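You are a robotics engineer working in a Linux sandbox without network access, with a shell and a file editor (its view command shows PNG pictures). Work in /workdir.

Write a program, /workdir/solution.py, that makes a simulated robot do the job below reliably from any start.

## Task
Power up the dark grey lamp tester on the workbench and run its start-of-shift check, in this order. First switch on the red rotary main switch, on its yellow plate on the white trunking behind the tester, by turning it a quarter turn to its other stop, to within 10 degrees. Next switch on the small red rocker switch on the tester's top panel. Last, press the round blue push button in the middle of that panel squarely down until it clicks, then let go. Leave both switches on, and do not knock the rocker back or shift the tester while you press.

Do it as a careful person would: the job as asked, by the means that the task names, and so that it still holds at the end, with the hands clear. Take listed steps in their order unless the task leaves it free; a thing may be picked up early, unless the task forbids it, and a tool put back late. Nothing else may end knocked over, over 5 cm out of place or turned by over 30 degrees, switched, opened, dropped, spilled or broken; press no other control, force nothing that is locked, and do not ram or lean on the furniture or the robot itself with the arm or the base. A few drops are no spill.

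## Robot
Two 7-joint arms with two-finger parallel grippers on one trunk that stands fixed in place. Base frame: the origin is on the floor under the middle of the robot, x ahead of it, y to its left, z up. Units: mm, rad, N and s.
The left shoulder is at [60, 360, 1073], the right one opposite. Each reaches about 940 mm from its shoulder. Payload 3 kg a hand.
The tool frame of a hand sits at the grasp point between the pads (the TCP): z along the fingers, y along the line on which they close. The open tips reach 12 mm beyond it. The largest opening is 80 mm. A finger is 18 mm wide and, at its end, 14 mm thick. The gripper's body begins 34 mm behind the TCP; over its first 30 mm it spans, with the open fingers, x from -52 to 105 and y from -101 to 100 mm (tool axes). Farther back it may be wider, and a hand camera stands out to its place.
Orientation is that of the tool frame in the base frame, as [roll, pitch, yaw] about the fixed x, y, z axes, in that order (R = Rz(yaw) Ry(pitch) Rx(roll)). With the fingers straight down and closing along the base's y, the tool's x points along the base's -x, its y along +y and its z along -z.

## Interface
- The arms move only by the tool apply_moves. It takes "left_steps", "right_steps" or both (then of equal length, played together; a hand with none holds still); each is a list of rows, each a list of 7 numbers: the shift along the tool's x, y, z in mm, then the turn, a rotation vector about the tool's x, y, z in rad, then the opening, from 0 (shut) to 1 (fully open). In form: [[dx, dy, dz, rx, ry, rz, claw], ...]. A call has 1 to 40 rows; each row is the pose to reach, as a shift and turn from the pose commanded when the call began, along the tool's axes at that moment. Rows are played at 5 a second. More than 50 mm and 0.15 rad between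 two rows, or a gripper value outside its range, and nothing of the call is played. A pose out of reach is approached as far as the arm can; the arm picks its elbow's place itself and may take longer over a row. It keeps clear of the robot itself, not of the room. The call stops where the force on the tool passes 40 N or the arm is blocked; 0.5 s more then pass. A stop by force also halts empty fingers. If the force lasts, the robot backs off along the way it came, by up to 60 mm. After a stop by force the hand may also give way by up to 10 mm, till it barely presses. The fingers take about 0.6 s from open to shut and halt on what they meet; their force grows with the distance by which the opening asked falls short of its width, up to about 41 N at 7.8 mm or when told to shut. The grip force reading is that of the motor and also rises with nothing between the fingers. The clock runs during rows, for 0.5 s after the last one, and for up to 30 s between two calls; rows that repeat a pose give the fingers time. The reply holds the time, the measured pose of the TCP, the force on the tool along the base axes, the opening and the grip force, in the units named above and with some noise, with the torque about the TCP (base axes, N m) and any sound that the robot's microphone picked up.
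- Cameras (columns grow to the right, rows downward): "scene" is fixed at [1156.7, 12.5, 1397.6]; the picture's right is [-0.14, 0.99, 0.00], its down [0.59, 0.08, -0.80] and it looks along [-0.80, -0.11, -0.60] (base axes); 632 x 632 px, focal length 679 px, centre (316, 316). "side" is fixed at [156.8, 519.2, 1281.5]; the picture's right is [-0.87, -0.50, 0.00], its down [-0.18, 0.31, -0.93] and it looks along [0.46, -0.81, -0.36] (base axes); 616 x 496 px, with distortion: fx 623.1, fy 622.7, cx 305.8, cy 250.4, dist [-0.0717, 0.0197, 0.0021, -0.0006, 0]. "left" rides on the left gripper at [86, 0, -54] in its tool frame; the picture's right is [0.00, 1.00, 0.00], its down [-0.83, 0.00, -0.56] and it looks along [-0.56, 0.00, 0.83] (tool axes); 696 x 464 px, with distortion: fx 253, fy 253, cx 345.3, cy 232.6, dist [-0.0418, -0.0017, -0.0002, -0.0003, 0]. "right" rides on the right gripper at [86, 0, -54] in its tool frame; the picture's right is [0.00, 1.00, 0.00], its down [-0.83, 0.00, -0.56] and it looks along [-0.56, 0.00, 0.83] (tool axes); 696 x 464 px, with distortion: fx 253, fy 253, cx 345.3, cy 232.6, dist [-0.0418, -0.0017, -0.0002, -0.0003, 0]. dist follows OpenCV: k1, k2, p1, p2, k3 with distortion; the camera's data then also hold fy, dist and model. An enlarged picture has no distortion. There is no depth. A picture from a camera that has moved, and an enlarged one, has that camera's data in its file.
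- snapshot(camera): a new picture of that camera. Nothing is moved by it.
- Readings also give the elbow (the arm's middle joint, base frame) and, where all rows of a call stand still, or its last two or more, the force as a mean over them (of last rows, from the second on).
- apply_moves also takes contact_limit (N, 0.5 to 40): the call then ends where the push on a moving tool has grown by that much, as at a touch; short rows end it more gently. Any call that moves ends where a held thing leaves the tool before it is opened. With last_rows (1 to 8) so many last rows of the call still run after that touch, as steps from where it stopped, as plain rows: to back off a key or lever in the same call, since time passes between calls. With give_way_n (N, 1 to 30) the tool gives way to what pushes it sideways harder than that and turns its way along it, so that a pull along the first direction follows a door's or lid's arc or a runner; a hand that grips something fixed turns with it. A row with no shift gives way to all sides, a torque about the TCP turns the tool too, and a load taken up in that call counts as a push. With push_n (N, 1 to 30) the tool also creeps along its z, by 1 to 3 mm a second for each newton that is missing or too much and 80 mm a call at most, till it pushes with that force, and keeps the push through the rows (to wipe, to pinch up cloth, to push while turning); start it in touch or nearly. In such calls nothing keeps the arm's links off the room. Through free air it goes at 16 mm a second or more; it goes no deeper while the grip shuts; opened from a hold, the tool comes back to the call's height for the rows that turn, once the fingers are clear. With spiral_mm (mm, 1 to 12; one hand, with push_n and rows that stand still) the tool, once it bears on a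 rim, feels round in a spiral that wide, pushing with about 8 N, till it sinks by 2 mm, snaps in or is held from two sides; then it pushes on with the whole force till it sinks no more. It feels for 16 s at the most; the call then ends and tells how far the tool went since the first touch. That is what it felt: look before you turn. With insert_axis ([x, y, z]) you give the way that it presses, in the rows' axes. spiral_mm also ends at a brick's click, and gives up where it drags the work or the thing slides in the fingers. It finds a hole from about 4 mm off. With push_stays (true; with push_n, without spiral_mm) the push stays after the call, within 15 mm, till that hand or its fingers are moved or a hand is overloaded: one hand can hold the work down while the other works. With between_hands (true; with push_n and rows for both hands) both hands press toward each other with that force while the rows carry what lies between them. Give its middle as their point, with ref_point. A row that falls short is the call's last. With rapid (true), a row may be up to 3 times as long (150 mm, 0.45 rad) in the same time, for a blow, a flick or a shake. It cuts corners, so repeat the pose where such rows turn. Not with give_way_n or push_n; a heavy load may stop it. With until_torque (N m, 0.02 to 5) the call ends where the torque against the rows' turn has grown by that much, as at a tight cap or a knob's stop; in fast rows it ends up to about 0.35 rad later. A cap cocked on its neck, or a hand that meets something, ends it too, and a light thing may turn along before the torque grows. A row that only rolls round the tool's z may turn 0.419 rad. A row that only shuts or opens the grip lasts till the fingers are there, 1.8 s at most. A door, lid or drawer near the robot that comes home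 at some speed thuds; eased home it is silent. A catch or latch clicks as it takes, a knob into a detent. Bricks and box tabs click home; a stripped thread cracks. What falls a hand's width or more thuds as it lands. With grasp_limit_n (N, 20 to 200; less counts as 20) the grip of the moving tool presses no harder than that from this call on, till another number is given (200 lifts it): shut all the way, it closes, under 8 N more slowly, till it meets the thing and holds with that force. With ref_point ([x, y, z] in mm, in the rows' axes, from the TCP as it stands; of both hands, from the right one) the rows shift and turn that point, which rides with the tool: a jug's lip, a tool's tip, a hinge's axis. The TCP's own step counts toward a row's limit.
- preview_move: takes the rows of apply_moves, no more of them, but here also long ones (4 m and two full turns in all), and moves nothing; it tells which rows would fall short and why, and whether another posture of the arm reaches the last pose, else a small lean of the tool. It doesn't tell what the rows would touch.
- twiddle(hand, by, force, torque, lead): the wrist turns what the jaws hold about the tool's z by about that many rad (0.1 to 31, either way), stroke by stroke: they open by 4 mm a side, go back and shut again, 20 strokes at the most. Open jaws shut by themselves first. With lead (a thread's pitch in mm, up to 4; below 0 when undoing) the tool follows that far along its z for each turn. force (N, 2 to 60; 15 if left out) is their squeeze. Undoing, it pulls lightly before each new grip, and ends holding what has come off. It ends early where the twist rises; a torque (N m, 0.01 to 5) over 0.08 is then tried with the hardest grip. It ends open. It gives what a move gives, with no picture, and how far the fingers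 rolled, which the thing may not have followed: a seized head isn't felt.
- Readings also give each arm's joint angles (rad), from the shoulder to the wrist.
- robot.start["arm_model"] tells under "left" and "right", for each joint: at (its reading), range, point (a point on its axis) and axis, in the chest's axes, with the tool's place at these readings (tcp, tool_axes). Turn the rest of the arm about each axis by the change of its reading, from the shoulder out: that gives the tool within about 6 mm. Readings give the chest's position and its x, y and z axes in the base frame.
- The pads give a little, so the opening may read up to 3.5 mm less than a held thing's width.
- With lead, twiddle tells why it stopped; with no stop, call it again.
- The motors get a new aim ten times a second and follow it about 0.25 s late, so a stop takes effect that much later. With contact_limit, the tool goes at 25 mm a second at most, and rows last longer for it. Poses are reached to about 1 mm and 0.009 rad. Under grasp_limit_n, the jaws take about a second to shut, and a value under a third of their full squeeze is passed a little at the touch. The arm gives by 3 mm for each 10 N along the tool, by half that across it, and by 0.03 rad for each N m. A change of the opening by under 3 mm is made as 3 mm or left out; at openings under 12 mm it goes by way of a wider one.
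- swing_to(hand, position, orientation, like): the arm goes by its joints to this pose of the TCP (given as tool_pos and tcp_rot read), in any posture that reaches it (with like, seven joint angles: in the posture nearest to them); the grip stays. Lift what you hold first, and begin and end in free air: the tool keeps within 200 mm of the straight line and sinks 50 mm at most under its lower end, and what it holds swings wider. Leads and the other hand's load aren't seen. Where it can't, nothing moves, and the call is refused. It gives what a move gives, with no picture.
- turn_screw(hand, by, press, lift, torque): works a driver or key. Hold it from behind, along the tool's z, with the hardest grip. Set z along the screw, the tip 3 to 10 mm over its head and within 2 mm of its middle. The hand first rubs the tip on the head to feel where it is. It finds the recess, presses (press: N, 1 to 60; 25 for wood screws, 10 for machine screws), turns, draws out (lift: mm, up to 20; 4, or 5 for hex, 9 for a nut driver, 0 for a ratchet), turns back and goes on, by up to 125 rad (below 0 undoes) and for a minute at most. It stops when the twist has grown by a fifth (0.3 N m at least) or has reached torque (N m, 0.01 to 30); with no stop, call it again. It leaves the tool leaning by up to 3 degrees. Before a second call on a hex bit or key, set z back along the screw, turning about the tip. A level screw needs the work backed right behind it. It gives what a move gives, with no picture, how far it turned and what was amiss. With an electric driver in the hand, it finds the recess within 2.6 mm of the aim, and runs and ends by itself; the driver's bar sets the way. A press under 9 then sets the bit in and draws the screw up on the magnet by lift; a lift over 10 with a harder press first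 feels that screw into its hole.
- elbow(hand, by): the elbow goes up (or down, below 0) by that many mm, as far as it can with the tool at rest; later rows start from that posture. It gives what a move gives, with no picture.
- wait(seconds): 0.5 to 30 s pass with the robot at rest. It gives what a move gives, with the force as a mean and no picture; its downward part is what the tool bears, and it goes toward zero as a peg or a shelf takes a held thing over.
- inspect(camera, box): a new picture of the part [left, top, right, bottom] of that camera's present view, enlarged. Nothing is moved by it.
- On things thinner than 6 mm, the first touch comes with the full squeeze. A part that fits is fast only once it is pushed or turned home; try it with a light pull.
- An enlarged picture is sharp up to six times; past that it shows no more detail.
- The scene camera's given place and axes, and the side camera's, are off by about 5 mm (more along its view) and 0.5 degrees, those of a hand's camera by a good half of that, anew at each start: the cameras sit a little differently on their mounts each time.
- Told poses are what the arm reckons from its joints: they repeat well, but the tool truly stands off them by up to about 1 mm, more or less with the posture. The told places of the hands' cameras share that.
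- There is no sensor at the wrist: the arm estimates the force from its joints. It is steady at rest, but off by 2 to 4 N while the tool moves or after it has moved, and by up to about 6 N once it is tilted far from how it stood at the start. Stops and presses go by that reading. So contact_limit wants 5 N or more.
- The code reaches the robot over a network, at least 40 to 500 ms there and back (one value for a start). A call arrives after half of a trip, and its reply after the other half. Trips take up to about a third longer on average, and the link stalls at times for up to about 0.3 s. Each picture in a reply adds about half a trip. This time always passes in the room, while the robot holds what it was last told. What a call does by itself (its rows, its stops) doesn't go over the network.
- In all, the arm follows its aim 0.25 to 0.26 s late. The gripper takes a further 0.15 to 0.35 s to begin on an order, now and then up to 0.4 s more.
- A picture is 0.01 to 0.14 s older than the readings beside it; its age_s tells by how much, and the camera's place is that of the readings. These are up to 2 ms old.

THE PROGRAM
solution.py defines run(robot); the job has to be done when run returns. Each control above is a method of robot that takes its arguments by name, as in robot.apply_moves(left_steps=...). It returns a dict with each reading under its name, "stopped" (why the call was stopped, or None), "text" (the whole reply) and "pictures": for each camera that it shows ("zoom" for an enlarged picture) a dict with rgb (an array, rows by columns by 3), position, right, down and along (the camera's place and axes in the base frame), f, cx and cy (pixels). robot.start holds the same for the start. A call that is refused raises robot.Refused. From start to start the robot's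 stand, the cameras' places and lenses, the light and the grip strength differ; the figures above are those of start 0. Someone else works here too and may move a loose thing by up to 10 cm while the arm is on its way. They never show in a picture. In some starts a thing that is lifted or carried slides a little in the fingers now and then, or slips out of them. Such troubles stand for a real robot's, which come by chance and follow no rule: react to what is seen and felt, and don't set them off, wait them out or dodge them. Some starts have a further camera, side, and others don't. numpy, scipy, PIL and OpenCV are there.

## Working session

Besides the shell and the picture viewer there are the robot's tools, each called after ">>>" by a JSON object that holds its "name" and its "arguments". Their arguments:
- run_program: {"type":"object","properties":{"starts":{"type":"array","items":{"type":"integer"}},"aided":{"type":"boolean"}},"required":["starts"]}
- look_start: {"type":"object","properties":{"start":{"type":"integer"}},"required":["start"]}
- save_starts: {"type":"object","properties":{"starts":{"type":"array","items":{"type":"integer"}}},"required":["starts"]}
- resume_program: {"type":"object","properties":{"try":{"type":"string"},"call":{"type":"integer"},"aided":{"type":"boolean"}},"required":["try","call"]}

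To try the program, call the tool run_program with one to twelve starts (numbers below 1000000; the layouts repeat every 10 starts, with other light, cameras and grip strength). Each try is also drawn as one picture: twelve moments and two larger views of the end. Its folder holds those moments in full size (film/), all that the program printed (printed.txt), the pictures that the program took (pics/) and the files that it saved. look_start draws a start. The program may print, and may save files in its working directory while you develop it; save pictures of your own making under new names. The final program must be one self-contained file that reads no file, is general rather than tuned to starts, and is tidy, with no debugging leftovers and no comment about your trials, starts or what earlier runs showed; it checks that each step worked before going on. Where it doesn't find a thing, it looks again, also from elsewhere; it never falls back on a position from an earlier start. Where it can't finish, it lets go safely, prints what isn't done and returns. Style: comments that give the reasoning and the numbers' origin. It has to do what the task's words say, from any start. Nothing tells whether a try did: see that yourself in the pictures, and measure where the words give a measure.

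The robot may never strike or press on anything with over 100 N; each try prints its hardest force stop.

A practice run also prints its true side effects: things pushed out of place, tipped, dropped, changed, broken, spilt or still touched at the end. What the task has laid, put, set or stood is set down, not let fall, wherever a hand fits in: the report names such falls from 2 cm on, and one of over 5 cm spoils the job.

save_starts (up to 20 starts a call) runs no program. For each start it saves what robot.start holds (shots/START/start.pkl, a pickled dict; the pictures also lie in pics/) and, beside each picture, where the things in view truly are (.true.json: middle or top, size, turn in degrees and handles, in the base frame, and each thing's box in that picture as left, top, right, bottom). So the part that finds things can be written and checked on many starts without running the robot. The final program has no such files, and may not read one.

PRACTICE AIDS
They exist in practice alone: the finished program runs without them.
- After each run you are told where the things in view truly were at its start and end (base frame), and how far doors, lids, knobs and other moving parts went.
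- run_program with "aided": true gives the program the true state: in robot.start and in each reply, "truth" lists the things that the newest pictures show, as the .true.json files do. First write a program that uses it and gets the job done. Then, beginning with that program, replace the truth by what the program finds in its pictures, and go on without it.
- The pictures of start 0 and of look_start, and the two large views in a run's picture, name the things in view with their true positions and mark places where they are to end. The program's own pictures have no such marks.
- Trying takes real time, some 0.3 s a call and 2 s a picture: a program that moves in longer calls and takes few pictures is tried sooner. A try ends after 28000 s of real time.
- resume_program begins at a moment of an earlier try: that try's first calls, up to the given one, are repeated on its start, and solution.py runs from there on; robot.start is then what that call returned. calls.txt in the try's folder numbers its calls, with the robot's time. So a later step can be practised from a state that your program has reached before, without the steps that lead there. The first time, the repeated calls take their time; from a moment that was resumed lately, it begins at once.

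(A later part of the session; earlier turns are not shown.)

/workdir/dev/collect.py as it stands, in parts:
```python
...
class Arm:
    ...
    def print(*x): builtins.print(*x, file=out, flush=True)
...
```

```bash
cd /workdir; cat > dev/vis.py <<'EOF'
import numpy as np, cv2
from scipy.optimize import least_squares
from scipy.spatial.transform import Rotation
HUES = {"red": (-25, 22), "yellow": (28, 65), "blue": (208, 245)}
MIN_SATURATION = {"red": 0.28, "yellow": 0.40, "blue": 0.38}
def to_hsv(rgb):
    img = cv2.GaussianBlur(rgb.astype(np.float32), (0, 0), 0.7)
    high, low = img.max(axis=2), img.min(axis=2)
    grey = (high - low < 0.33 * high) & (high > 40) & (high < 245)
    if grey.sum() > 500:
        lightest = img[grey & (high >= np.percentile(high[grey], 60))]
        img = img / np.median(lightest / lightest.mean(axis=1, keepdims=True), axis=0)
    return cv2.cvtColor(img.astype(np.float32), cv2.COLOR_RGB2HSV)
def colour_mask(hsv, colour):
    first, last = HUES[colour]
    hue, sat, val = cv2.split(hsv)
    return ((hue - first) % 360 <= last - first) & (sat > MIN_SATURATION[colour]) & (sat * val > 14)
def blobs(mask):
    contours, _ = cv2.findContours(mask.astype(np.uint8), cv2.RETR_EXTERNAL, cv2.CHAIN_APPROX_SIMPLE)
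    hulls = [cv2.convexHull(c)[:, 0].astype(np.float32) for c in contours]
    return [h for h in hulls if cv2.contourArea(h) >= 8]
def centre(h):
    m = cv2.moments(h); return np.array([m['m10'], m['m01']]) / m['m00']
def width(h): return 2*cv2.minEnclosingCircle(h)[1]
def pixels_in(hull, shape):
    m = np.zeros(shape[:2], np.uint8); cv2.fillConvexPoly(m, np.round(hull).astype(np.int32), 1); return m > 0
def see_main(rgb):
    hsv = to_hsv(rgb); yellow = colour_mask(hsv, 'yellow'); ys = blobs(yellow); found=[]
    for knob in blobs(colour_mask(hsv, 'red')):
        c, w = centre(knob), width(knob)
        parts = [y for y in ys if np.linalg.norm(y - c, axis=1).max() < 1.6*w and width(y) > 0.25*w]
        if not parts: continue
        plate = cv2.convexHull(np.vstack(parts))[:, 0]
        if cv2.pointPolygonTest(plate, tuple(map(float,c)), True) > -0.1*w and 1.0 < cv2.contourArea(plate)/cv2.contourArea(knob) < 4:
            found.append([plate, knob])
    return sorted(found, key=lambda f: -cv2.contourArea(f[1]))
def see_tester(rgb):
    hsv = to_hsv(rgb); found=[]
    reds = blobs(colour_mask(hsv, 'red'))
    for b in blobs(colour_mask(hsv, 'blue')):
        c, w = centre(b), width(b)
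        for r in reds:
            d = np.linalg.norm(centre(r)-c)
            if not (0.8 < d/w < 3.2 and 0.12 < cv2.contourArea(r)/cv2.contourArea(b) < 1.5): continue
            u, v = np.round(0.42*c+0.58*centre(r)).astype(int)
            if hsv[v,u,1] < 0.38 and hsv[v,u,2] < np.percentile(hsv[...,2], 95): found.append([b, r])
    return sorted(found, key=lambda f: -cv2.contourArea(f[0]))
def Rz(a): return np.array([[np.cos(a),-np.sin(a),0],[np.sin(a),np.cos(a),0],[0,0,1]])
def Ry(a): return np.array([[np.cos(a),0,np.sin(a)],[0,1,0],[-np.sin(a),0,np.cos(a)]])
def ring(r, z):
    a = np.linspace(0, 2*np.pi, 48, endpoint=False); return np.column_stack([r*np.cos(a), r*np.sin(a), np.full(48, z)])
def block(l, w, z0, z1, e):
    pts=[]
    for sx in (-1,1):
        for sy in (-1,1):
            pts += [(sx*(l/2-e), sy*w/2, z0), (sx*l/2, sy*(w/2-e), z0), (sx*(l/2-e), sy*w/2, z1-e), (sx*l/2, sy*(w/2-e), z1-e), (sx*(l/2-e), sy*(w/2-e), z1)]
    return np.array(pts)
ANG = np.linspace(0, 2*np.pi, 32, endpoint=False); DIRS = np.array([np.cos(ANG), np.sin(ANG)])
def project(pic, pts, cam):
    A = np.array([pic['right'], pic['down'], pic['along']])
    q = ((pts - pic['position']) @ A.T - cam[:3]) @ Rotation.from_rotvec(cam[3:6]).as_matrix()
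    return q[:, :2]/q[:, 2:]*pic['f'] + [pic['cx'], pic['cy']]
def misfit(pic, hulls, shapes, cam):
    mm = np.linalg.norm(shapes[0].mean(0)-pic['position'])/pic['f']
    return np.concatenate([((project(pic, s, cam) @ DIRS).max(0) - (h @ DIRS).max(0))*mm for h, s in zip(hulls, shapes)])
EOF
cat > dev/dims.py <<'EOF'
import sys; sys.path.insert(0,'dev')
from vis import *
import pickle, glob
np.set_printoptions(precision=2,suppress=True,linewidth=200)
fs=sorted(glob.glob('runs/00[56]*/log.pkl')); data=[]
for f in fs:
    L=pickle.load(open(f,'rb'))
    for v in L:
        s=(see_main if 'knob' in v['tag'] else see_tester)(v['pic']['rgb'])
        if len(s)!=1: print(f,v['tag'],v['yaw'],len(s))
        v['hulls']=s[0]
    data.append(L)
names='plate pz discr disc0 barl barw barz bare btnr btn0 btne rl rw r0 r1 re rx ry rz'.split()
d0=np.array([48,0.3,15.5,0.5,34,8,22,1,10.5,-5,1,16,12,-1,3,0.5,-4,-45,-8.])
def shapes(v,d):
    D=dict(zip(names,d)); T=v['truth']
    if 'knob' in v['tag']:
        P=np.array(T['red main switch']['pivot']); a=-np.radians(T['red main switch']['now'])
        return [block(D['plate'],D['plate'],D['pz'],D['pz'],0)+P, np.vstack([ring(D['discr'],D['disc0']),ring(D['discr'],6),block(D['barl'],D['barw'],6,D['barz'],D['bare'])@Rz(a).T])+P]
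    P=np.array(T['blue test button']['handles'][0]); a=np.radians(T['tester switch']['now'])
    return [np.vstack([ring(D['btnr'],D['btn0']),ring(D['btnr'],-D['btne']),ring(D['btnr']-D['btne'],0)])+P, block(D['rl'],D['rw'],D['r0'],D['r1'],D['re'])@Ry(a).T+[D['rx'],D['ry'],D['rz']]+P]
def res(x):
    d=x[:len(d0)]; cams=x[len(d0):].reshape(-1,6); out=[(d-d0)/20]
    for L,c in zip(data,cams):
        out.append(c/[3,3,3,.005,.005,.005]*0.3)
        for v in L: out.append(misfit(v['pic'],v['hulls'],shapes(v,d),c))
    return np.concatenate(out)
x=np.r_[d0,np.zeros(6*len(data))]
r=least_squares(res,x,x_scale=np.r_[np.ones(len(d0)),np.tile([1,1,1,.005,.005,.005],len(data))],max_nfev=25)
print(dict(zip(names,r.x[:len(d0)].round(2).tolist()))); cams=r.x[len(d0):].reshape(-1,6)
for f,L,c in zip(fs,data,cams):
    print(f[5:15],c[:3],np.degrees(c[3:]),np.array([np.sqrt(np.mean(misfit(v['pic'],v['hulls'],shapes(v,r.x[:len(d0)]),c)**2)) for v in L]))
# refit with a free pose for each view: how well does the shape alone fit?
def res2(x):
    d=x[:len(d0)]; off=x[len(d0):].reshape(len(data),-1,3); out=[(d-r.x[:len(d0)])/5]
    for L,c,o in zip(data,cams,off):
        for v,oo in zip(L,o): out+= [misfit(v['pic'],v['hulls'],[s+oo for s in shapes(v,d)],c), oo*0.5]
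    return np.concatenate(out)
data=data[:4]
r2=least_squares(res2,np.r_[r.x[:len(d0)],np.zeros(30*len(data))],max_nfev=15)
print(dict(zip(names,r2.x[:len(d0)].round(2).tolist())), np.sqrt(np.mean(r2.fun**2)))
EOF
time python3 dev/dims.py
```

```text
{'plate': 46.09, 'pz': -0.53, 'discr': 14.59, 'disc0': 1.25, 'barl': 32.98, 'barw': 6.2, 'barz': 21.6, 'bare': 0.47, 'btnr': 10.75, 'btn0': -6.72, 'btne': 1.5, 'rl': 17.0, 'rw': 12.98, 'r0': -0.38, 'r1': 2.93, 're': 0.71, 'rx': -3.84, 'ry': -45.28, 'rz': -8.38}
005_start6 [ 0.81 -2.1   2.77] [-0.01  0.14 -0.06] [0.81 0.58 0.43 0.84 0.43 0.64 0.44 0.22 0.47 0.38]
006_start1 [-0.73 -2.28 -0.54] [-0.04 -0.04  0.  ] [0.34 0.24 0.24 0.36 0.26 0.34 0.31 0.31 0.24 0.21]
006_start1 [-3.31  3.53 -1.92] [ 0.47  0.4  -0.26] [0.88 0.82 0.53 0.99 0.25 0.99 0.52 0.57 0.54 0.41]
006_start2 [ 0.28  3.17 -3.66] [ 0.14  0.44 -0.38] [0.69 0.43 0.48 0.73 0.42 0.76 0.57 0.44 0.54 0.34]
006_start3 [ 1.05  0.3  -0.89] [-0.01  0.43 -0.25] [0.35 0.28 0.21 0.34 0.26 0.45 0.39 0.25 0.37 0.2 ]
006_start4 [-1.72  0.28 -7.  ] [-0.24  0.   -0.23] [0.53 0.38 0.26 0.55 0.27 0.64 0.36 0.33 0.5  0.27]
006_start5 [-2.48  3.11 -1.95] [0.34 0.2  0.22] [0.71 0.6  0.42 0.92 0.46 0.67 0.37 0.37 0.51 0.34]
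006_start7 [-1.27 -0.72  3.18] [-0.13 -0.31 -0.13] [1.05 0.63 0.52 0.76 0.4  0.9  0.57 0.32 0.65 0.31]
006_start9 [ 0.55 -3.43  3.51] [-0.22 -0.2   0.34] [0.8  0.53 0.4  0.73 0.3  0.91 0.56 0.33 0.46 0.31]
{'plate': 46.23, 'pz': -1.15, 'discr': 14.55, 'disc0': 0.65, 'barl': 33.21, 'barw': 6.79, 'barz': 21.12, 'bare': 0.66, 'btnr': 10.75, 'btn0': -6.52, 'btne': 1.39, 'rl': 17.03, 'rw': 13.01, 'r0': -0.22, 'r1': 3.02, 're': 0.72, 'rx': -3.9, 'ry': -45.3, 'rz': -8.33} 0.21675186032238922
real	0m14.363s
user	0m14.434s
sys	0m0.807s
```

```bash
cd /workdir; cat > dev/dims2.py <<'EOF'
import sys; sys.path.insert(0,'dev')
from vis import *
import pickle, glob
np.set_printoptions(precision=2,suppress=True,linewidth=200)
fs=sorted(glob.glob('runs/00[56]*/log.pkl')); data=[]
for f in fs:
    L=pickle.load(open(f,'rb'))
    for v in L: v['hulls']=(see_main if 'knob' in v['tag'] else see_tester)(v['pic']['rgb'])[0]
    data.append(L)
names='plate pz discr disc0 barl barw barz bare btnr btn0 btne rl rw r0 r1 re rx ry rz'.split()
d0=np.array([46,0.,14.5,0.5,33,8,22,1.3,10.75,-6.5,1.4,17,13,-.3,3,0.7,-4,-45,-8.])
def shapes(v,d):
    D=dict(zip(names,d)); T=v['truth']
    if 'knob' in v['tag']:
        P=np.array(T['red main switch']['pivot']); a=-np.radians(T['red main switch']['now'])
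        return [block(D['plate'],D['plate'],D['pz'],D['pz'],0)+P, np.vstack([ring(D['discr'],D['disc0']),ring(D['discr'],6),block(D['barl'],D['barw'],6,D['barz'],D['bare'])@Rz(a).T])+P]
    P=np.array(T['blue test button']['handles'][0]); a=np.radians(T['tester switch']['now'])
    return [np.vstack([ring(D['btnr'],D['btn0']),ring(D['btnr'],-D['btne']),ring(D['btnr']-D['btne'],0)])+P, block(D['rl'],D['rw'],D['r0'],D['r1'],D['re'])@Ry(a).T+[D['rx'],D['ry'],D['rz']]+P]
def mf(v,d,c,o):
    pic=dict(v['pic']); pic['f']=pic['f']*(1+c[6])
    return misfit(pic,v['hulls'],[s+(o[:3] if 'knob' in v['tag'] else o[3:]) for s in shapes(v,d)],c)
n=len(d0)
def res(x):
    d=x[:n]; cs=x[n:].reshape(-1,13); out=[(d-d0)/5]
    for L,c in zip(data,cs):
        out.append(c/[3,3,3,.005,.005,.005,.05,1,1,.5,1,1,.5]*0.5)
        for v in L: out.append(mf(v,d,c[:7],c[7:]))
    return np.concatenate(out)
r=least_squares(res,np.r_[d0,np.zeros(13*len(data))],x_scale='jac',max_nfev=20)
d=r.x[:n]; print(dict(zip(names,d.round(2).tolist())))
for f,L,c in zip(fs,data,r.x[n:].reshape(-1,13)):
    print(f[5:16],c[:3],np.degrees(c[3:6]),round(c[6]*100,1),c[7:],np.array([np.sqrt(np.mean(mf(v,d,c[:7],c[7:])**2)) for v in L]))
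EOF
time python3 dev/dims2.py
```

```text
{'plate': 45.01, 'pz': -1.17, 'discr': 14.14, 'disc0': 0.48, 'barl': 32.4, 'barw': 6.56, 'barz': 20.61, 'bare': 0.65, 'btnr': 10.53, 'btn0': -7.46, 'btne': 2.4, 'rl': 16.61, 'rw': 12.7, 'r0': -0.32, 'r1': 2.86, 're': 0.7, 'rx': -4.08, 'ry': -44.28, 'rz': -8.86}
005_start6/ [ 1.   -1.91 -0.27] [-0.01 -0.05  0.16] 4.9 [ 0.8  -0.66  0.18  0.76 -1.06  0.09] [0.22 0.22 0.34 0.18 0.34 0.29 0.22 0.2  0.21 0.23]
006_start1/ [-0.31 -2.41 -2.89] [-0.03 -0.22  0.13] 4.2 [ 0.19 -0.3   0.1   0.3  -0.65  0.07] [0.2  0.19 0.23 0.21 0.18 0.35 0.24 0.29 0.21 0.21]
006_start14 [-2.42  1.01 -1.39] [-0.06 -0.   -0.21] 2.3 [-1.22 -0.28  0.25 -1.05 -0.5  -0.12] [0.26 0.22 0.28 0.2  0.29 0.33 0.23 0.27 0.19 0.19]
006_start2/ [ 0.88  1.6  -5.82] [-0.11  0.05 -0.2 ] 4.1 [-0.8  -0.55 -0.14 -0.79 -0.9   0.19] [0.26 0.2  0.26 0.23 0.18 0.34 0.2  0.32 0.21 0.25]
006_start3/ [ 1.68  0.6  -2.01] [ 0.14  0.19 -0.1 ] 3.4 [ 0.37 -0.1   0.21  0.68 -0.52 -0.06] [0.19 0.2  0.19 0.21 0.18 0.28 0.23 0.22 0.23 0.21]
006_start4/ [-0.9   0.61 -2.32] [ 0.01 -0.08 -0.21] -0.3 [ 0.24  0.73  0.1   0.37  0.39 -0.04] [0.18 0.15 0.2  0.18 0.15 0.28 0.21 0.21 0.19 0.2 ]
006_start5/ [-2.07  1.94 -1.21] [ 0.09 -0.17  0.34] 2.3 [-0.17 -1.15  0.06 -0.25 -1.32  0.04] [0.25 0.19 0.2  0.25 0.19 0.26 0.21 0.2  0.23 0.18]
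006_start7/ [-0.78 -0.14  0.84] [ 0.06 -0.23 -0.07] 4.4 [1.02 0.72 0.13 0.93 0.41 0.04] [0.23 0.18 0.25 0.21 0.2  0.29 0.21 0.19 0.19 0.19]
006_start9/ [ 0.73 -2.43 -0.5 ] [ 0.09 -0.12  0.39] 5.4 [ 0.89  0.43  0.16  1.11 -0.05 -0.04] [0.21 0.2  0.2  0.21 0.18 0.24 0.24 0.22 0.25 0.23]
real	0m16.819s
user	0m17.765s
sys	0m0.548s
```

```bash
cd /workdir; cat > solution.py <<'EOF'
"""Power up the lamp tester and run its check: main switch, rocker, test button.

The main switch and the tester are found by colour in the overview pictures and
triangulated.  One hand then hovers over each and fits the outlines of its parts
in close pictures, which gives their place and the state of the switch.  Every
control is worked with a force or torque limit and looked at again afterwards.

Units: mm, rad, N.  The fingers always point down; "yaw" is the hand's turn about
the vertical, 0 with the fingers closing along the base's y.
"""
from itertools import combinations, product

import cv2
import numpy as np
from scipy.optimize import least_squares
from scipy.spatial.transform import Rotation

UP = np.array([0.0, 0.0, 1.0])
QUARTER_TURN = np.pi / 2

# The gripper, from its data sheet.
FINGERS_DOWN = np.diag([-1.0, 1.0, -1.0])   # the tool's axes at yaw 0
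FULL_OPENING = 80.0
TIP_LENGTH = 12.0                           # fingertips beyond the TCP
FINGER_WIDTH = 18.0                         # along the tool's x

# The main switch, measured from its plate's middle; the bar lies along x.
PLATE_SIDE = 46.0
DISC_RADIUS, DISC_TOP = 14.5, 6.0
BAR_LENGTH, BAR_WIDTH, BAR_TOP = 33.0, 8.0, 22.0

# The tester, measured from the middle of the button's top; x points to the
# rocker's "I" end, which is raised while the tester is off.
BUTTON_RADIUS, BUTTON_HEIGHT, BUTTON_TRAVEL = 10.75, 6.5, 4.0
ROCKER_PIVOT = np.array([-4.0, -45.2, -8.3])
ROCKER_LENGTH, ROCKER_WIDTH, ROCKER_TOP = 17.0, 13.0, 3.0
ROCKER_TILT = np.radians(12)                # each way from level


class Trouble(Exception):
    """A step did not work and cannot be put right."""


def about_z(angle):
    return Rotation.from_rotvec([0, 0, angle]).as_matrix()


def about_y(angle):
    return Rotation.from_rotvec([0, angle, 0]).as_matrix()


def wrap(angle, period):
    """The angle less whole periods, as near to zero as that gets it."""
    return (angle + period / 2) % period - period / 2


# ---------------------------------------------------------------- colours

# Hue range (degrees) and least saturation.  The grey panel has a saturation of
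# about 0.2 with a blue hue, so blue needs more; red drops to 0.3 in a sheen.
COLOURS = {"red": (-25, 22, 0.28), "yellow": (28, 65, 0.40), "blue": (208, 245, 0.38)}


def to_hsv(rgb):
    """Hue, saturation and value, with the colour cast of the light greys taken out."""
    image = cv2.GaussianBlur(rgb.astype(np.float32), (0, 0), 0.7)
    high, low = image.max(axis=2), image.min(axis=2)
    grey = (high - low < 0.33 * high) & (high > 40) & (high < 245)
    if grey.sum() > 500:
        light = image[grey & (high >= np.percentile(high[grey], 60))]
        image /= np.median(light / light.mean(axis=1, keepdims=True), axis=0)
    return cv2.cvtColor(image, cv2.COLOR_RGB2HSV)


def blobs(hsv, colour):
    """Convex outlines of the patches of a colour; marks and glints inside don't matter."""
    first, last, least = COLOURS[colour]
    hue, saturation, value = cv2.split(hsv)
    mask = ((hue - first) % 360 <= last - first) & (saturation > least)
    mask &= saturation * value > 14         # in near black, colour is only grain
    contours, _ = cv2.findContours(mask.astype(np.uint8), cv2.RETR_EXTERNAL,
                                   cv2.CHAIN_APPROX_SIMPLE)
    outlines = [hull(contour[:, 0]) for contour in contours]
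    return [outline for outline in outlines if cv2.contourArea(outline) >= 8]


def hull(points):
    return cv2.convexHull(points.astype(np.float32))[:, 0]


def middle(outline):
    moments = cv2.moments(outline)
    return np.array([moments["m10"], moments["m01"]]) / moments["m00"]


def span(outline):
    return 2 * cv2.minEnclosingCircle(outline)[1]


# ---------------------------------------------------------------- the two things

def ring(radius, height):
    angles = np.linspace(0, 2 * np.pi, 48, endpoint=False)
    return np.array([(radius * np.cos(a), radius * np.sin(a), height) for a in angles])


def block(length, width, bottom, top, bevel):
    """The corners of a block whose upright and upper edges are bevelled."""
    x, y = length / 2, width / 2
    corner = np.array([(x - bevel, y, bottom), (x, y - bevel, bottom),
                       (x - bevel, y, top - bevel), (x, y - bevel, top - bevel),
                       (x - bevel, y - bevel, top)])
    return np.vstack([corner * (sx, sy, 1) for sx, sy in product((-1, 1), repeat=2)])


class MainSwitch:
    """The red knob on its yellow plate.  Pose: x, y, z, the plate's yaw, the bar's yaw."""

    name = "the main switch"
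    size = PLATE_SIDE * np.sqrt(2)          # across its first outline
    look_offset = 11 * UP                   # half way up the knob
    # The plate repeats every 90 degrees and the bar every 180.
    first_angles = np.radians(list(product((0, 45), (0, 45, 90, 135))))
    plate = block(PLATE_SIDE, PLATE_SIDE, 0, 0, 0)
    knob = np.vstack([ring(DISC_RADIUS, 1.0), ring(DISC_RADIUS, DISC_TOP),
                      block(BAR_LENGTH, BAR_WIDTH, DISC_TOP, BAR_TOP, 1.3)])

    @classmethod
    def shapes(cls, pose):
        return [cls.plate @ about_z(pose[3]).T + pose[:3], cls.knob @ about_z(pose[4]).T + pose[:3]]

    @staticmethod
    def sightings(hsv):
        """Outlines [plate, knob] of each red patch that has a small yellow one round it."""
        yellows, found = blobs(hsv, "yellow"), []
        for knob in blobs(hsv, "red"):
            spot, width = middle(knob), span(knob)
            # The knob may cut the plate into pieces, all within 1.6 of its widths.
            pieces = [piece for piece in yellows if span(piece) > 0.25 * width
                      and np.linalg.norm(piece - spot, axis=1).max() < 1.6 * width]
            if not pieces:
                continue
            plate = hull(np.vstack(pieces))
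            on_plate = cv2.pointPolygonTest(plate, spot.tolist(), True) > -0.1 * width
            if on_plate and 0.8 < cv2.contourArea(plate) / cv2.contourArea(knob) < 4:
                found.append([plate, knob])
        return found


class Tester:
    """The button and rocker of the tester.  Pose: x, y, z, its yaw, the rocker's tilt."""

    name = "the tester"
    size = 2 * BUTTON_RADIUS
    look_offset = ROCKER_PIVOT / 2          # between the two controls
    first_angles = np.radians([(yaw, 0) for yaw in range(-135, 181, 45)])
    button = np.vstack([ring(BUTTON_RADIUS, -BUTTON_HEIGHT), ring(BUTTON_RADIUS, -1.4),
                        ring(BUTTON_RADIUS - 1.4, 0)])
    rocker = block(ROCKER_LENGTH, ROCKER_WIDTH, -0.3, ROCKER_TOP, 0.7)

    @classmethod
    def shapes(cls, pose):
        rocker = cls.rocker @ about_y(pose[4]).T + ROCKER_PIVOT
        return [shape @ about_z(pose[3]).T + pose[:3] for shape in (cls.button, rocker)]

    @staticmethod
    def sightings(hsv):
        """Outlines [button, rocker] of each blue patch with a smaller red one beside it."""
        found = []
        for button, rocker in product(blobs(hsv, "blue"), blobs(hsv, "red")):
            # Seen square on, they are 2.1 buttons apart and their areas are as 1 to 0.6.
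            apart = np.linalg.norm(middle(rocker) - middle(button)) / span(button)
            areas = cv2.contourArea(rocker) / cv2.contourArea(button)
            column, row = np.round(0.42 * middle(button) + 0.58 * middle(rocker)).astype(int)
            grey_between = hsv[row, column, 1] < 0.38
            if 0.8 < apart < 3.2 and 0.12 < areas < 1.5 and grey_between:
                found.append([button, rocker])
        return found


# ---------------------------------------------------------------- rough place

def camera_axes(picture):
    return np.array([picture["right"], picture["down"], picture["along"]])


def rays(thing, picture):
    """For each sighting: the camera's place, the direction, and the distance by its size."""
    focal = np.array([picture["f"], picture.get("fy", picture["f"])])
    found = []
    for outlines in thing.sightings(to_hsv(picture["rgb"])):
        flat = (outlines[0] - [picture["cx"], picture["cy"]]) / focal
        if "dist" in picture:
            flat = cv2.undistortPoints(flat[:, None], np.eye(3), np.array(picture["dist"]))[:, 0]
        flat = flat.astype(np.float32)
        direction = np.append(flat.min(axis=0) + flat.max(axis=0), 2) / 2 @ camera_axes(picture)
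        found.append((np.array(picture["position"]), direction / np.linalg.norm(direction),
                      thing.size / span(flat)))
    return found


def nearest_point(some_rays):
    across = [np.eye(3) - np.outer(direction, direction) for _, direction, _ in some_rays]
    return np.linalg.solve(sum(across), sum(a @ ray[0] for a, ray in zip(across, some_rays)))


def triangulate(all_rays):
    """The point that most rays agree on, or None."""

    def agrees(ray, point):
        origin, direction, distance = ray
        along = (point - origin) @ direction
        # 5 mm and 0.5 degrees of camera error make some 15 mm at a metre; the
        # size is only a rough check, as a slanting view changes it.
        return (np.linalg.norm(point - origin - along * direction) < 10 + 0.015 * along
                and 0.6 < along / distance < 1.9)

    best = []
    for pair in combinations(all_rays, 2):
        if np.linalg.norm(np.cross(pair[0][1], pair[1][1])) < 0.25:
            continue                        # too near to parallel to give a depth
        point = nearest_point(pair)
        if all(agrees(ray, point) for ray in pair):
            best = max(best, [ray for ray in all_rays if agrees(ray, point)], key=len)
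    return nearest_point(best) if best else None


# ---------------------------------------------------------------- exact place

_AROUND = np.linspace(0, 2 * np.pi, 32, endpoint=False)
DIRECTIONS = np.array([np.cos(_AROUND), np.sin(_AROUND)])

# How far a hand camera may be from what it tells: shift (mm) and turn (rad) in
# its own axes, as stated for its mount, and the share its focal length is off by.
CAMERA_SPREAD = np.array([3.0, 3.0, 4.0, 0.005, 0.005, 0.005, 0.02])
# Whole outlines fit to about 0.25 mm; much more means a hidden part or a moved thing.
WORST_MISFIT = 0.7


def project(points, picture, camera_error):
    """Pixels of base-frame points in an enlarged (undistorted) picture."""
    local = (points - picture["position"]) @ camera_axes(picture).T - camera_error[:3]
    local = local @ Rotation.from_rotvec(camera_error[3:6]).as_matrix()
    focal = picture["f"] * (1 + camera_error[6])
    return focal * local[:, :2] / local[:, 2:] + [picture["cx"], picture["cy"]]


def misfit(shape, outline, picture, camera_error):
    """By how many mm the shape reaches beyond the outline, in directions all round."""
    mm_per_pixel = np.linalg.norm(shape.mean(axis=0) - picture["position"]) / picture["f"]
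    reach = (project(shape, picture, camera_error) @ DIRECTIONS).max(axis=0)
    return (reach - (outline @ DIRECTIONS).max(axis=0)) * mm_per_pixel


def rms(values):
    return np.sqrt(np.mean(np.square(values)))


def fit(thing, views, pose, camera_error, calibrate=False):
    """Fit the pose to views (picture, outlines); returns pose, camera error, worst misfit.

    With calibrate the camera's error is fitted too.  It turns with the hand while
    the thing stays, so views from several yaws tell the two apart, but for height.
    """

    def unpack(x):
        return x[:5], x[5:] * CAMERA_SPREAD if calibrate else camera_error

    def misfits(x):
        pose, error = unpack(x)
        shapes = thing.shapes(pose)
        return [misfit(shape, outline, picture, error) for picture, outlines in views
                for shape, outline in zip(shapes, outlines)]

    first = np.append(pose, camera_error / CAMERA_SPREAD) if calibrate else pose
    x = least_squares(lambda x: np.concatenate([*misfits(x), x[5:]]), first,
                      x_scale="jac", max_nfev=40).x
    return *unpack(x), max(map(rms, misfits(x)))


def recognise(thing, picture, near, camera_error):
    """The sighting that best has the thing's shape: (pose, outlines), or None."""
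    tries = []
    for outlines in thing.sightings(to_hsv(picture["rgb"])):
        for angles in thing.first_angles:
            pose, _, worst = fit(thing, [(picture, outlines)], np.append(near, angles), camera_error)
            tries.append((worst, pose, outlines))
    if not tries:
        return None
    worst, pose, outlines = min(tries, key=lambda entry: entry[0])
    return (pose, outlines) if worst < WORST_MISFIT else None
EOF
cat > dev/eval_vis.py <<'EOF'
import sys; sys.path.insert(0,'.')
from solution import *
import pickle, glob, json, time, os
np.set_printoptions(precision=2,suppress=True,linewidth=200)
if 'coarse' in sys.argv:
  E=[];N=[]
  for d in sorted(glob.glob('shots/*'),key=lambda s:int(s[6:])):
    s=pickle.load(open(d+'/start.pkl','rb')); T={}
    for f in glob.glob(d+'/pics/*.true.json'):
        for t in json.load(open(f))['things']: T[t['name']]=t
    out=[]
    for thing,P in ((MainSwitch,T['red main switch']['pivot']),(Tester,T['blue test button']['handles'][0])):
        R={c:rays(thing,p) for c,p in s['pictures'].items()}
        pt=triangulate(sum(R.values(),[]))
        cnt=[len(R.get(c,[])) for c in ('scene','side','left','right')]
        ratio=[np.linalg.norm(np.array(P)-r[0])/r[2] for r in sum(R.values(),[])]
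        E.append(pt-P if pt is not None else np.full(3,999)); N+=ratio
        if cnt!=[1]*4 or np.abs(E[-1]).max()>10: out.append((thing.name,cnt,E[-1]))
    if out: print(d,out)
  print(np.abs(E).max(0),np.std(E,0),min(N),max(N))
if 'fine' in sys.argv:
  for f in sorted(glob.glob('runs/00[56]*/log.pkl')):
    L=pickle.load(open(f,'rb')); T=L[0]['truth']; t0=time.time()
    K=np.array(T['red main switch']['pivot']); B=np.array(T['blue test button']['handles'][0])
    views=[]
    for v in L[:3]:
        pose,o=recognise(MainSwitch,v['pic'],K+[8,-8,5],np.zeros(7)); views.append((v['pic'],o))
    pose,cam,w=fit(MainSwitch,views,pose,np.zeros(7),True)
    print(f[5:16],'K',pose[:3]-K,np.degrees([wrap(pose[3],np.pi/2),wrap(pose[4],np.pi)]),round(w,2),'cam',cam/CAMERA_SPREAD, round(time.time()-t0,1))
    dz=pose[2]-K[2]; cam[:3]-=camera_axes(L[0]['pic'])@UP*dz
    print('   bar on',[round(float(np.degrees(wrap(recognise(MainSwitch,v['pic'],K,cam)[0][4]+np.radians(v['truth']['red main switch']['now']),np.pi))),1) for v in L[3:5]], end=' ')
    for v in L[5:]:
        p,o=recognise(Tester,v['pic'],B+[8,-8,5],cam); _,_,w=fit(Tester,[(v['pic'],o)],p,cam)
        print(np.r_[p[:3]-B-[*(pose[:2]-K[:2]),0],np.degrees(p[3:])].round(1),round(w,2),end='')
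    print()
EOF
python3 dev/eval_vis.py coarse fine
```

```text
shots/1 [('the main switch', [1, 0, 1, 1], array([ 1.99, -0.07, -0.6 ]))]
shots/2 [('the tester', [1, 0, 1, 1], array([-0.92, -3.42, -6.71]))]
shots/5 [('the tester', [1, 2, 1, 1], array([ 0.52,  3.5 , -4.62]))]
shots/6 [('the tester', [1, 2, 1, 1], array([ 2.29,  8.81, -6.51]))]
shots/7 [('the tester', [1, 2, 1, 1], array([-0.76, -3.81,  0.86]))]
shots/13 [('the main switch', [1, 0, 1, 1], array([-5.83, -1.46,  3.22]))]
shots/14 [('the main switch', [1, 0, 1, 1], array([-8.53,  0.17,  6.16])), ('the tester', [1, 4, 1, 1], array([-3.24, -4.09,  6.79]))]
shots/16 [('the main switch', [1, 0, 1, 1], array([-7.05, -3.65,  3.68])), ('the tester', [1, 2, 1, 1], array([-2.51, -3.4 ,  0.86]))]
shots/17 [('the tester', [2, 0, 1, 2], array([999, 999, 999]))]
shots/19 [('the main switch', [1, 0, 1, 1], array([-2.13, -5.48,  1.31])), ('the tester', [1, 2, 1, 1], array([-3.23, -6.7 , -0.52]))]
shots/22 [('the main switch', [1, 0, 1, 1], array([ 0.93, -3.4 , -0.55])), ('the tester', [1, 3, 1, 1], array([-1.78, -1.57, -2.61]))]
shots/23 [('the tester', [1, 2, 1, 1], array([ 0.98,  5.2 , -8.35]))]
shots/25 [('the tester', [1, 2, 1, 1], array([ 0.47,  3.79, -1.89]))]
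shots/26 [('the main switch', [1, 0, 1, 1], array([-2.63,  0.04, -3.26])), ('the tester', [1, 3, 1, 1], array([-4.06,  1.32, -7.46]))]
shots/27 [('the main switch', [1, 0, 1, 1], array([-4.09, -4.91, -0.14])), ('the tester', [1, 1, 1, 2], array([-2.06, -4.46, -0.73]))]
shots/30 [('the main switch', [1, 0, 1, 1], array([1.45, 2.23, 0.97])), ('the tester', [2, 1, 1, 1], array([ 2.55,  0.92, -1.35]))]
shots/32 [('the main switch', [1, 0, 1, 1], array([ 2.21,  0.44, -6.46]))]
shots/34 [('the tester', [1, 2, 1, 1], array([-2.73, -3.11, -0.13]))]
shots/36 [('the main switch', [1, 0, 1, 1], array([ 1.68,  2.32, -0.66])), ('the tester', [1, 3, 1, 1], array([ 2.8 ,  5.41, -6.14]))]
shots/37 [('the tester', [1, 0, 1, 1], array([ 4.84, -1.88,  1.34]))]
shots/38 [('the main switch', [1, 0, 1, 1], array([-1.11, -2.07, -0.83]))]
[999. 999. 999.] [111.07 111.02 111.16] 0.7735623365512606 9.828983272606076
005_start6/ K [ 0.85 -0.69  5.52] [0.15 0.45] 0.48 cam [ 0.26  0.43  0.03 -0.31  0.1   0.02 -0.45] 0.4
   bar on [0.3, 0.1] [  0.1   0.4  -0.4  -0.1 -11.4] 0.33[-0.3 -0.   0.2  0.1 -9.8] 0.26[-0.4  0.2  0.   0.3 -8.1] 0.22[-0.2  0.1 -0.1  0.2 10.2] 0.24[-0.2 -0.1 -0.1  0.2 10.4] 0.22
006_start1/ K [ 0.26 -0.22  3.24] [0.27 0.38] 0.3 cam [-0.26 -0.07 -0.29 -0.25 -0.18 -0.06 -0.56] 0.3
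   bar on [0.4, 0.2] [   0.8    1.8   -1.7    0.1 -191.4] 0.39[ 0.1 -0.2  0.3  0.1 -9.7] 0.24[-0.2 -0.2  0.   0.3 -7.9] 0.28[ 0.  -0.  -0.1  0.3 10.4] 0.22[-0.   0.1  0.1  0.2 10.5] 0.26
006_start14 K [-1.26 -0.11 -0.45] [-0.22 -0.22] 0.41 cam [-0.7   0.34 -0.   -0.52 -0.28 -0.07 -0.48] 0.3
   bar on [0.1, -0.3] [   0.7    1.4   -1.5   -0.4 -191.7] 0.38[ 0.3  0.4  0.7 -0.3 -9.7] 0.23[ -0.8   0.2   1.2   0.9 169.6] 0.22[ 0.2  0.3  0.5 -0.2 10.5] 0.21[-0.   0.2  0.3 -0.2 11.2] 0.24
006_start2/ K [-0.68 -0.49 -2.61] [-0.28 -0.05] 0.4 cam [ 0.31  0.29  0.04 -0.42  0.08  0.03 -0.42] 0.3
   bar on [0.0, -0.3] [   1.     1.8   -1.5   -0.3 -191.6] 0.35[ 0.1 -0.3  0.5 -0.4 -9.4] 0.24[-0.  -0.3  0.1 -0.3 -7.5] 0.24[ 0.2 -0.4  0.2 -0.3 10.7] 0.24[ 0.4  0.2 -0.2 -0.3 10.7] 0.25
006_start3/ K [ 0.43 -0.01  0.47] [-0.21 -0.1 ] 0.3 cam [ 0.7   0.28  0.02 -0.18  0.24  0.04 -0.31] 0.3
   bar on [0.0, -0.3] [   1.     1.4   -1.7   -0.2 -191.9] 0.33[ 0.2  0.2  0.1 -0.3 -9.7] 0.26[ 0.2 -0.2 -0.1 -0.1 -7.3] 0.25[ 0.4 -0.2  0.  -0.3 11.1] 0.24[ 0.3 -0.  -0.3 -0.1 10.3] 0.25
006_start4/ K [ 0.28  0.71 -2.81] [-0.13 -0.25] 0.32 cam [-0.34 -0.25 -0.53 -0.34 -0.18 -0.05 -0.82] 0.3
   bar on [-0.2, -0.2] [   0.8    1.4   -1.5   -0.3 -192. ] 0.32[  0.1   0.3   0.6  -0.2 -10.1] 0.22[ -0.8  -0.    1.5   1.  171.2] 0.21[-0.   0.4  0.3 -0.2  9.8] 0.2[-0.4  0.1  0.6 -0.2 11.3] 0.21
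006_start5/ K [-0.1  -1.1  -1.29] [0.32 0.34] 0.36 cam [-0.8   0.43  0.1  -0.38 -0.17  0.03 -0.36] 0.3
   bar on [0.8, 0.3] [ -0.    0.6  -0.2   0.1 -11. ] 0.3[-0.7  0.6  0.9  0.4 -9.4] 0.22[ -1.1   0.1   1.    1.7 170. ] 0.2[-0.4  0.4  0.9  0.4 10.8] 0.22[-0.7  0.2  0.4  0.5 11.7] 0.21
006_start7/ K [1.09 0.78 3.14] [-0.07  0.11] 0.36 cam [-0.43  0.58  0.34 -0.27 -0.21 -0.02 -0.13] 0.3
   bar on [-0.1, -0.0] [   0.5    1.4   -1.4   -0.2 -191.7] 0.35[ -0.2  -0.1  -0.    0.1 -10.8] 0.21[-0.3  0.1  0.2 -0.  -7.1] 0.24[-0.1 -0.  -0.2  0.1 10.5] 0.2[-0.1  0.   0.1  0.  10.5] 0.25
006_start9/ K [0.94 0.46 5.19] [0.43 0.45] 0.33 cam [ 0.13  0.2   0.07 -0.06  0.17  0.1  -0.28] 0.4
   bar on [0.6, 0.4] [  0.2   0.3  -0.7   0.4 -10.1] 0.22[-0.2  0.2  0.3  0.2 -9.8] 0.28[-0.2  0.1  0.2  0.5 -8. ] 0.27[ 0.  -0.1  0.3  0.3 10.6] 0.26[-0.1  0.1 -0.1  0.5 10.1] 0.29
```

```bash
cd /workdir; cat > dev/show_coarse.py <<'EOF'
import sys; sys.path.insert(0,'.')
from solution import *
import pickle
tiles=[]
for i,c in [(17,'scene'),(17,'side'),(17,'left'),(17,'right'),(14,'side'),(26,'side')]:
    p=pickle.load(open(f'shots/{i}/start.pkl','rb'))['pictures'][c]
    im=p['rgb'].copy(); hsv=to_hsv(im)
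    for col,rgb in (('blue',(0,255,255)),('red',(255,0,255))):
        for o in blobs(hsv,col): cv2.polylines(im,[o.astype(np.int32)],True,rgb,1)
    for a,b in Tester.sightings(hsv): cv2.line(im,middle(a).astype(int),middle(b).astype(int),(255,255,0),1)
    print(i,c,[(r[0],r[1].round(2),round(float(r[2]))) for r in rays(Tester,p)])
    t=np.zeros((520,640,3),np.uint8); im=im[-520:,:640]; t[:im.shape[0],:im.shape[1]]=im; tiles.append(t)
cv2.imwrite('/tmp/a.png',np.vstack([np.hstack(tiles[:3]),np.hstack(tiles[3:])])[...,::-1])
EOF
python3 dev/show_coarse.py
```

```text
17 scene [(array([ 255.4,  516.7, 1492.2]), array([ 0.43, -0.33, -0.84]), 252), (array([ 255.4,  516.7, 1492.2]), array([ 0.35, -0.57, -0.75]), 870)]
17 side []
17 left [(array([ 481.5,  221.7, 1227.6]), array([ 0.18, -0.48, -0.86]), 314)]
17 right [(array([ 552.5, -247.3, 1145.8]), array([ 0.03,  0.6 , -0.8 ]), 182), (array([ 552.5, -247.3, 1145.8]), array([ 0.04,  0.79, -0.61]), 41)]
14 side [(array([ 307. , -674.1, 1174.3]), array([ 0.33,  0.84, -0.44]), 731), (array([ 307. , -674.1, 1174.3]), array([ 0.27,  0.89, -0.37]), 167), (array([ 307. , -674.1, 1174.3]), array([ 0.55,  0.83, -0.13]), 218), (array([ 307. , -674.1, 1174.3]), array([ 0.46,  0.88, -0.13]), 171)]
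26 side [(array([ 404.4, -889.6, 1091.9]), array([ 0.18,  0.93, -0.33]), 825), (array([ 404.4, -889.6, 1091.9]), array([ 0.16,  0.95, -0.28]), 183), (array([ 404.4, -889.6, 1091.9]), array([ 0.46,  0.88, -0.09]), 226)]
```

View /tmp/a.png

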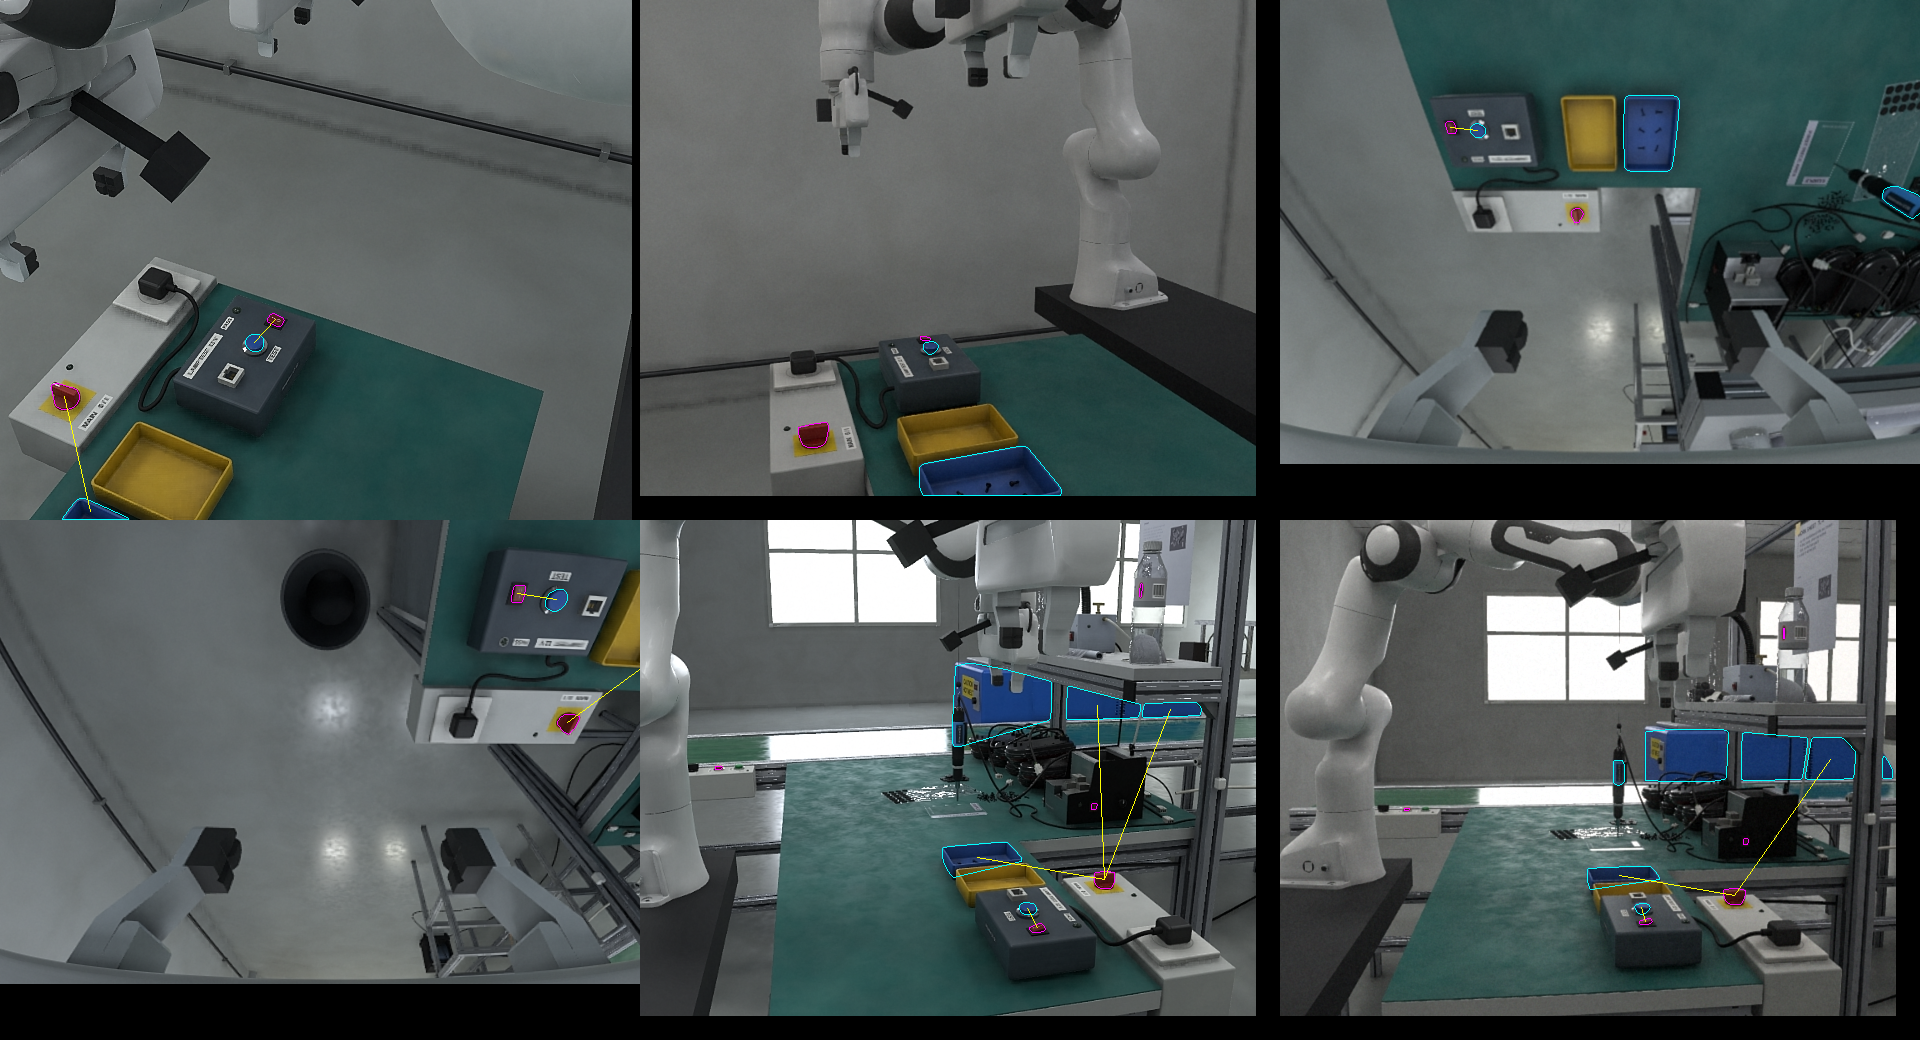

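```bash
cd /workdir; python3 - <<'EOF'
s=open('solution.py').read()
old=s[s.index("        flat = flat.astype(np.float32)\n"):s.index("    return found\n\n\ndef nearest_point")]
new='''        rim = np.column_stack([flat, np.ones(len(flat))]) @ camera_axes(picture)
        rim /= np.linalg.norm(rim, axis=1, keepdims=True)
        direction = rim.min(axis=0) + rim.max(axis=0)
        angular_size = np.linalg.norm(rim[:, None] - rim, axis=2).max()
        found.append((np.array(picture["position"]), direction / np.linalg.norm(direction),
                      thing.size / angular_size))
'''
s=s.replace(old,new).replace("0.6 < along / distance < 1.9","0.6 < along / distance < 1.5").replace("0.8 < apart < 3.2","0.5 < apart < 3.2")
open('solution.py','w').write(s)
EOF
python3 dev/eval_vis.py coarse | tail -1
cat > dev/dims3.py <<'EOF'
import sys; sys.path.insert(0,'.')
from solution import *
import pickle, glob
np.set_printoptions(precision=2,suppress=True,linewidth=200)
fs=sorted(glob.glob('runs/00[56]*/log.pkl')); data=[]
for f in fs:
    L=pickle.load(open(f,'rb'))
    for v in L:
        S=(MainSwitch if 'knob' in v['tag'] else Tester).sightings(to_hsv(v['pic']['rgb'])); assert len(S)==1
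        v['hulls']=S[0]
    data.append(L)
D0=dict(plate=46,pz=0.,discr=14.5,disc0=1,disc1=6,barl=33,barw=8,barz=22,bare=1.3,btnr=10.75,btn0=-6.5,btne=1.4,btnc=1.4,rl=17,rw=13,r0=-2,r1=3,re=0.7,rx=-4,ry=-45,rz=-8.,clip=0.2)
names=list(D0); d0=np.array(list(D0.values()),float); n=len(d0)
def shapes(v,d):
    D=dict(zip(names,d)); T=v['truth']
    if 'knob' in v['tag']:
        P=np.array(T['red main switch']['pivot']); a=-np.radians(T['red main switch']['now'])
        return [block(D['plate'],D['plate'],D['pz'],D['pz'],0)+P, np.vstack([ring(D['discr'],D['disc0']),ring(D['discr'],D['disc1']),block(D['barl'],D['barw'],6,D['barz'],D['bare'])@about_z(a).T])+P]
    P=np.array(T['blue test button']['handles'][0]); a=np.radians(T['tester switch']['now'])
    r=block(D['rl'],D['rw'],D['r0'],D['r1'],D['re'])@about_y(a).T; r[:,2]=np.maximum(r[:,2],D['clip'])
    return [np.vstack([ring(D['btnr'],D['btn0']),ring(D['btnr'],-D['btne']),ring(D['btnr']-D['btnc'],0)])+P, r+[D['rx'],D['ry'],D['rz']]+P]
def mf(v,d,c):
    o=c[7:10] if 'knob' in v['tag'] else c[7:10]+c[10:13]
    return [misfit(s+o,h,v['pic'],c[:7]) for s,h in zip(shapes(v,d),v['hulls'])]
w=np.array([0.2 if k in('disc1','rx','ry','rz','barw') else 1.5 for k in names])
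def res(x):
    d=x[:n]; cs=x[n:].reshape(-1,13); out=[(d-d0)/w]
    for L,c in zip(data,cs):
        out.append(c/[*CAMERA_SPREAD,1,1,.5,.3,.3,.3])
        for v in L: out+=mf(v,d,c)
    return np.concatenate(out)
r=least_squares(res,np.r_[d0,np.zeros(13*len(data))],x_scale='jac',max_nfev=20)
d=r.x[:n]; print(dict(zip(names,d.round(2).tolist())))
for f,L,c in zip(fs,data,r.x[n:].reshape(-1,13)):
    print(f[5:16],c[:3],np.degrees(c[3:6]),round(c[6]*100,1),c[7:],np.array([[rms(m) for m in mf(v,d,c)] for v in L])[[0,2,5,7,9]].ravel())
tiles=[]
c=r.x[n:].reshape(-1,13)[4]
for k in (0,2,4,5,7,9):
    v=data[4][k]; o=c[7:10] if 'knob' in v['tag'] else c[7:10]+c[10:13]
    im=cv2.resize(v['pic']['rgb'],None,fx=2,fy=2); im=np.clip(im*1.6,0,255).astype(np.uint8)
    for s,h in zip(shapes(v,d),v['hulls']):
        cv2.polylines(im,[(hull(project(s+o,v['pic'],c[:7]))*2+.5).round().astype(np.int32)],True,(0,255,0),1); cv2.polylines(im,[(h*2+.5).round().astype(np.int32)],True,(255,0,255),1)
    m=(np.vstack(v['hulls']).min(0)+np.vstack(v['hulls']).max(0))
    tiles.append(cv2.getRectSubPix(im,(640,520),tuple(map(float,m))))
cv2.imwrite('/tmp/a.png',np.vstack([np.hstack(tiles[:3]),np.hstack(tiles[3:])])[...,::-1])
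EOF
python3 dev/dims3.py
```

```text
[8.48 6.49 8.97] [2.4  2.53 2.56] 0.709189818620481 7.141401245984204
{'plate': 45.88, 'pz': -0.41, 'discr': 14.5, 'disc0': 1.35, 'disc1': 6.13, 'barl': 33.03, 'barw': 7.69, 'barz': 22.01, 'bare': 1.21, 'btnr': 10.69, 'btn0': -6.58, 'btne': 1.36, 'btnc': 1.4, 'rl': 17.01, 'rw': 12.93, 'r0': -0.26, 'r1': 3.06, 're': 0.69, 'rx': -4.1, 'ry': -45.05, 'rz': -8.26, 'clip': -1.24}
005_start6/ [ 0.93 -1.27  3.09] [ 0.07 -0.02  0.09] 0.3 [ 0.8  -0.66  0.13 -0.07 -0.01 -0.07] [0.12 0.31 0.13 0.48 0.37 0.13 0.27 0.13 0.26 0.17]
006_start1/ [-0.57 -1.73  0.33] [ 0.06 -0.14  0.1 ] -0.2 [ 0.21 -0.31  0.08  0.07  0.03 -0.03] [0.09 0.31 0.16 0.3  0.46 0.12 0.34 0.24 0.27 0.09]
006_start14 [-2.47  1.54  0.38] [-0.02  0.   -0.17] -1.0 [-1.17 -0.27  0.03  0.05  0.15 -0.2 ] [0.07 0.37 0.22 0.3  0.45 0.13 0.33 0.26 0.24 0.08]
006_start2/ [ 0.84  2.32 -2.05] [-0.06  0.07 -0.19] -0.6 [-0.8  -0.56 -0.01  0.01  0.    0.19] [0.14 0.36 0.19 0.32 0.43 0.22 0.33 0.29 0.27 0.21]
006_start3/ [1.83 0.92 0.3 ] [ 0.1   0.16 -0.1 ] -0.3 [ 0.41 -0.1   0.04  0.2  -0.02 -0.14] [0.07 0.28 0.07 0.28 0.36 0.09 0.26 0.14 0.26 0.09]
006_start4/ [-1.03  1.01 -3.1 ] [-0.01 -0.04 -0.18] -2.0 [ 0.27  0.72 -0.03  0.07  0.05 -0.09] [0.12 0.25 0.13 0.25 0.36 0.11 0.25 0.1  0.23 0.12]
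006_start5/ [-2.23  2.34  0.02] [ 0.06 -0.13  0.26] -0.8 [-0.17 -1.15  0.   -0.11  0.17 -0.04] [0.13 0.36 0.11 0.25 0.33 0.11 0.26 0.11 0.25 0.06]
006_start7/ [-1.05  0.33  3.2 ] [ 0.07 -0.15 -0.06] 0.4 [ 1.02  0.72  0.08 -0.11  0.06 -0.1 ] [0.15 0.29 0.19 0.33 0.38 0.12 0.25 0.08 0.24 0.11]
006_start9/ [ 0.57 -1.87  2.94] [ 0.15 -0.05  0.29] 0.8 [ 0.93  0.41  0.09  0.11 -0.07 -0.09] [0.11 0.3  0.13 0.28 0.28 0.19 0.29 0.1  0.3  0.12]
```

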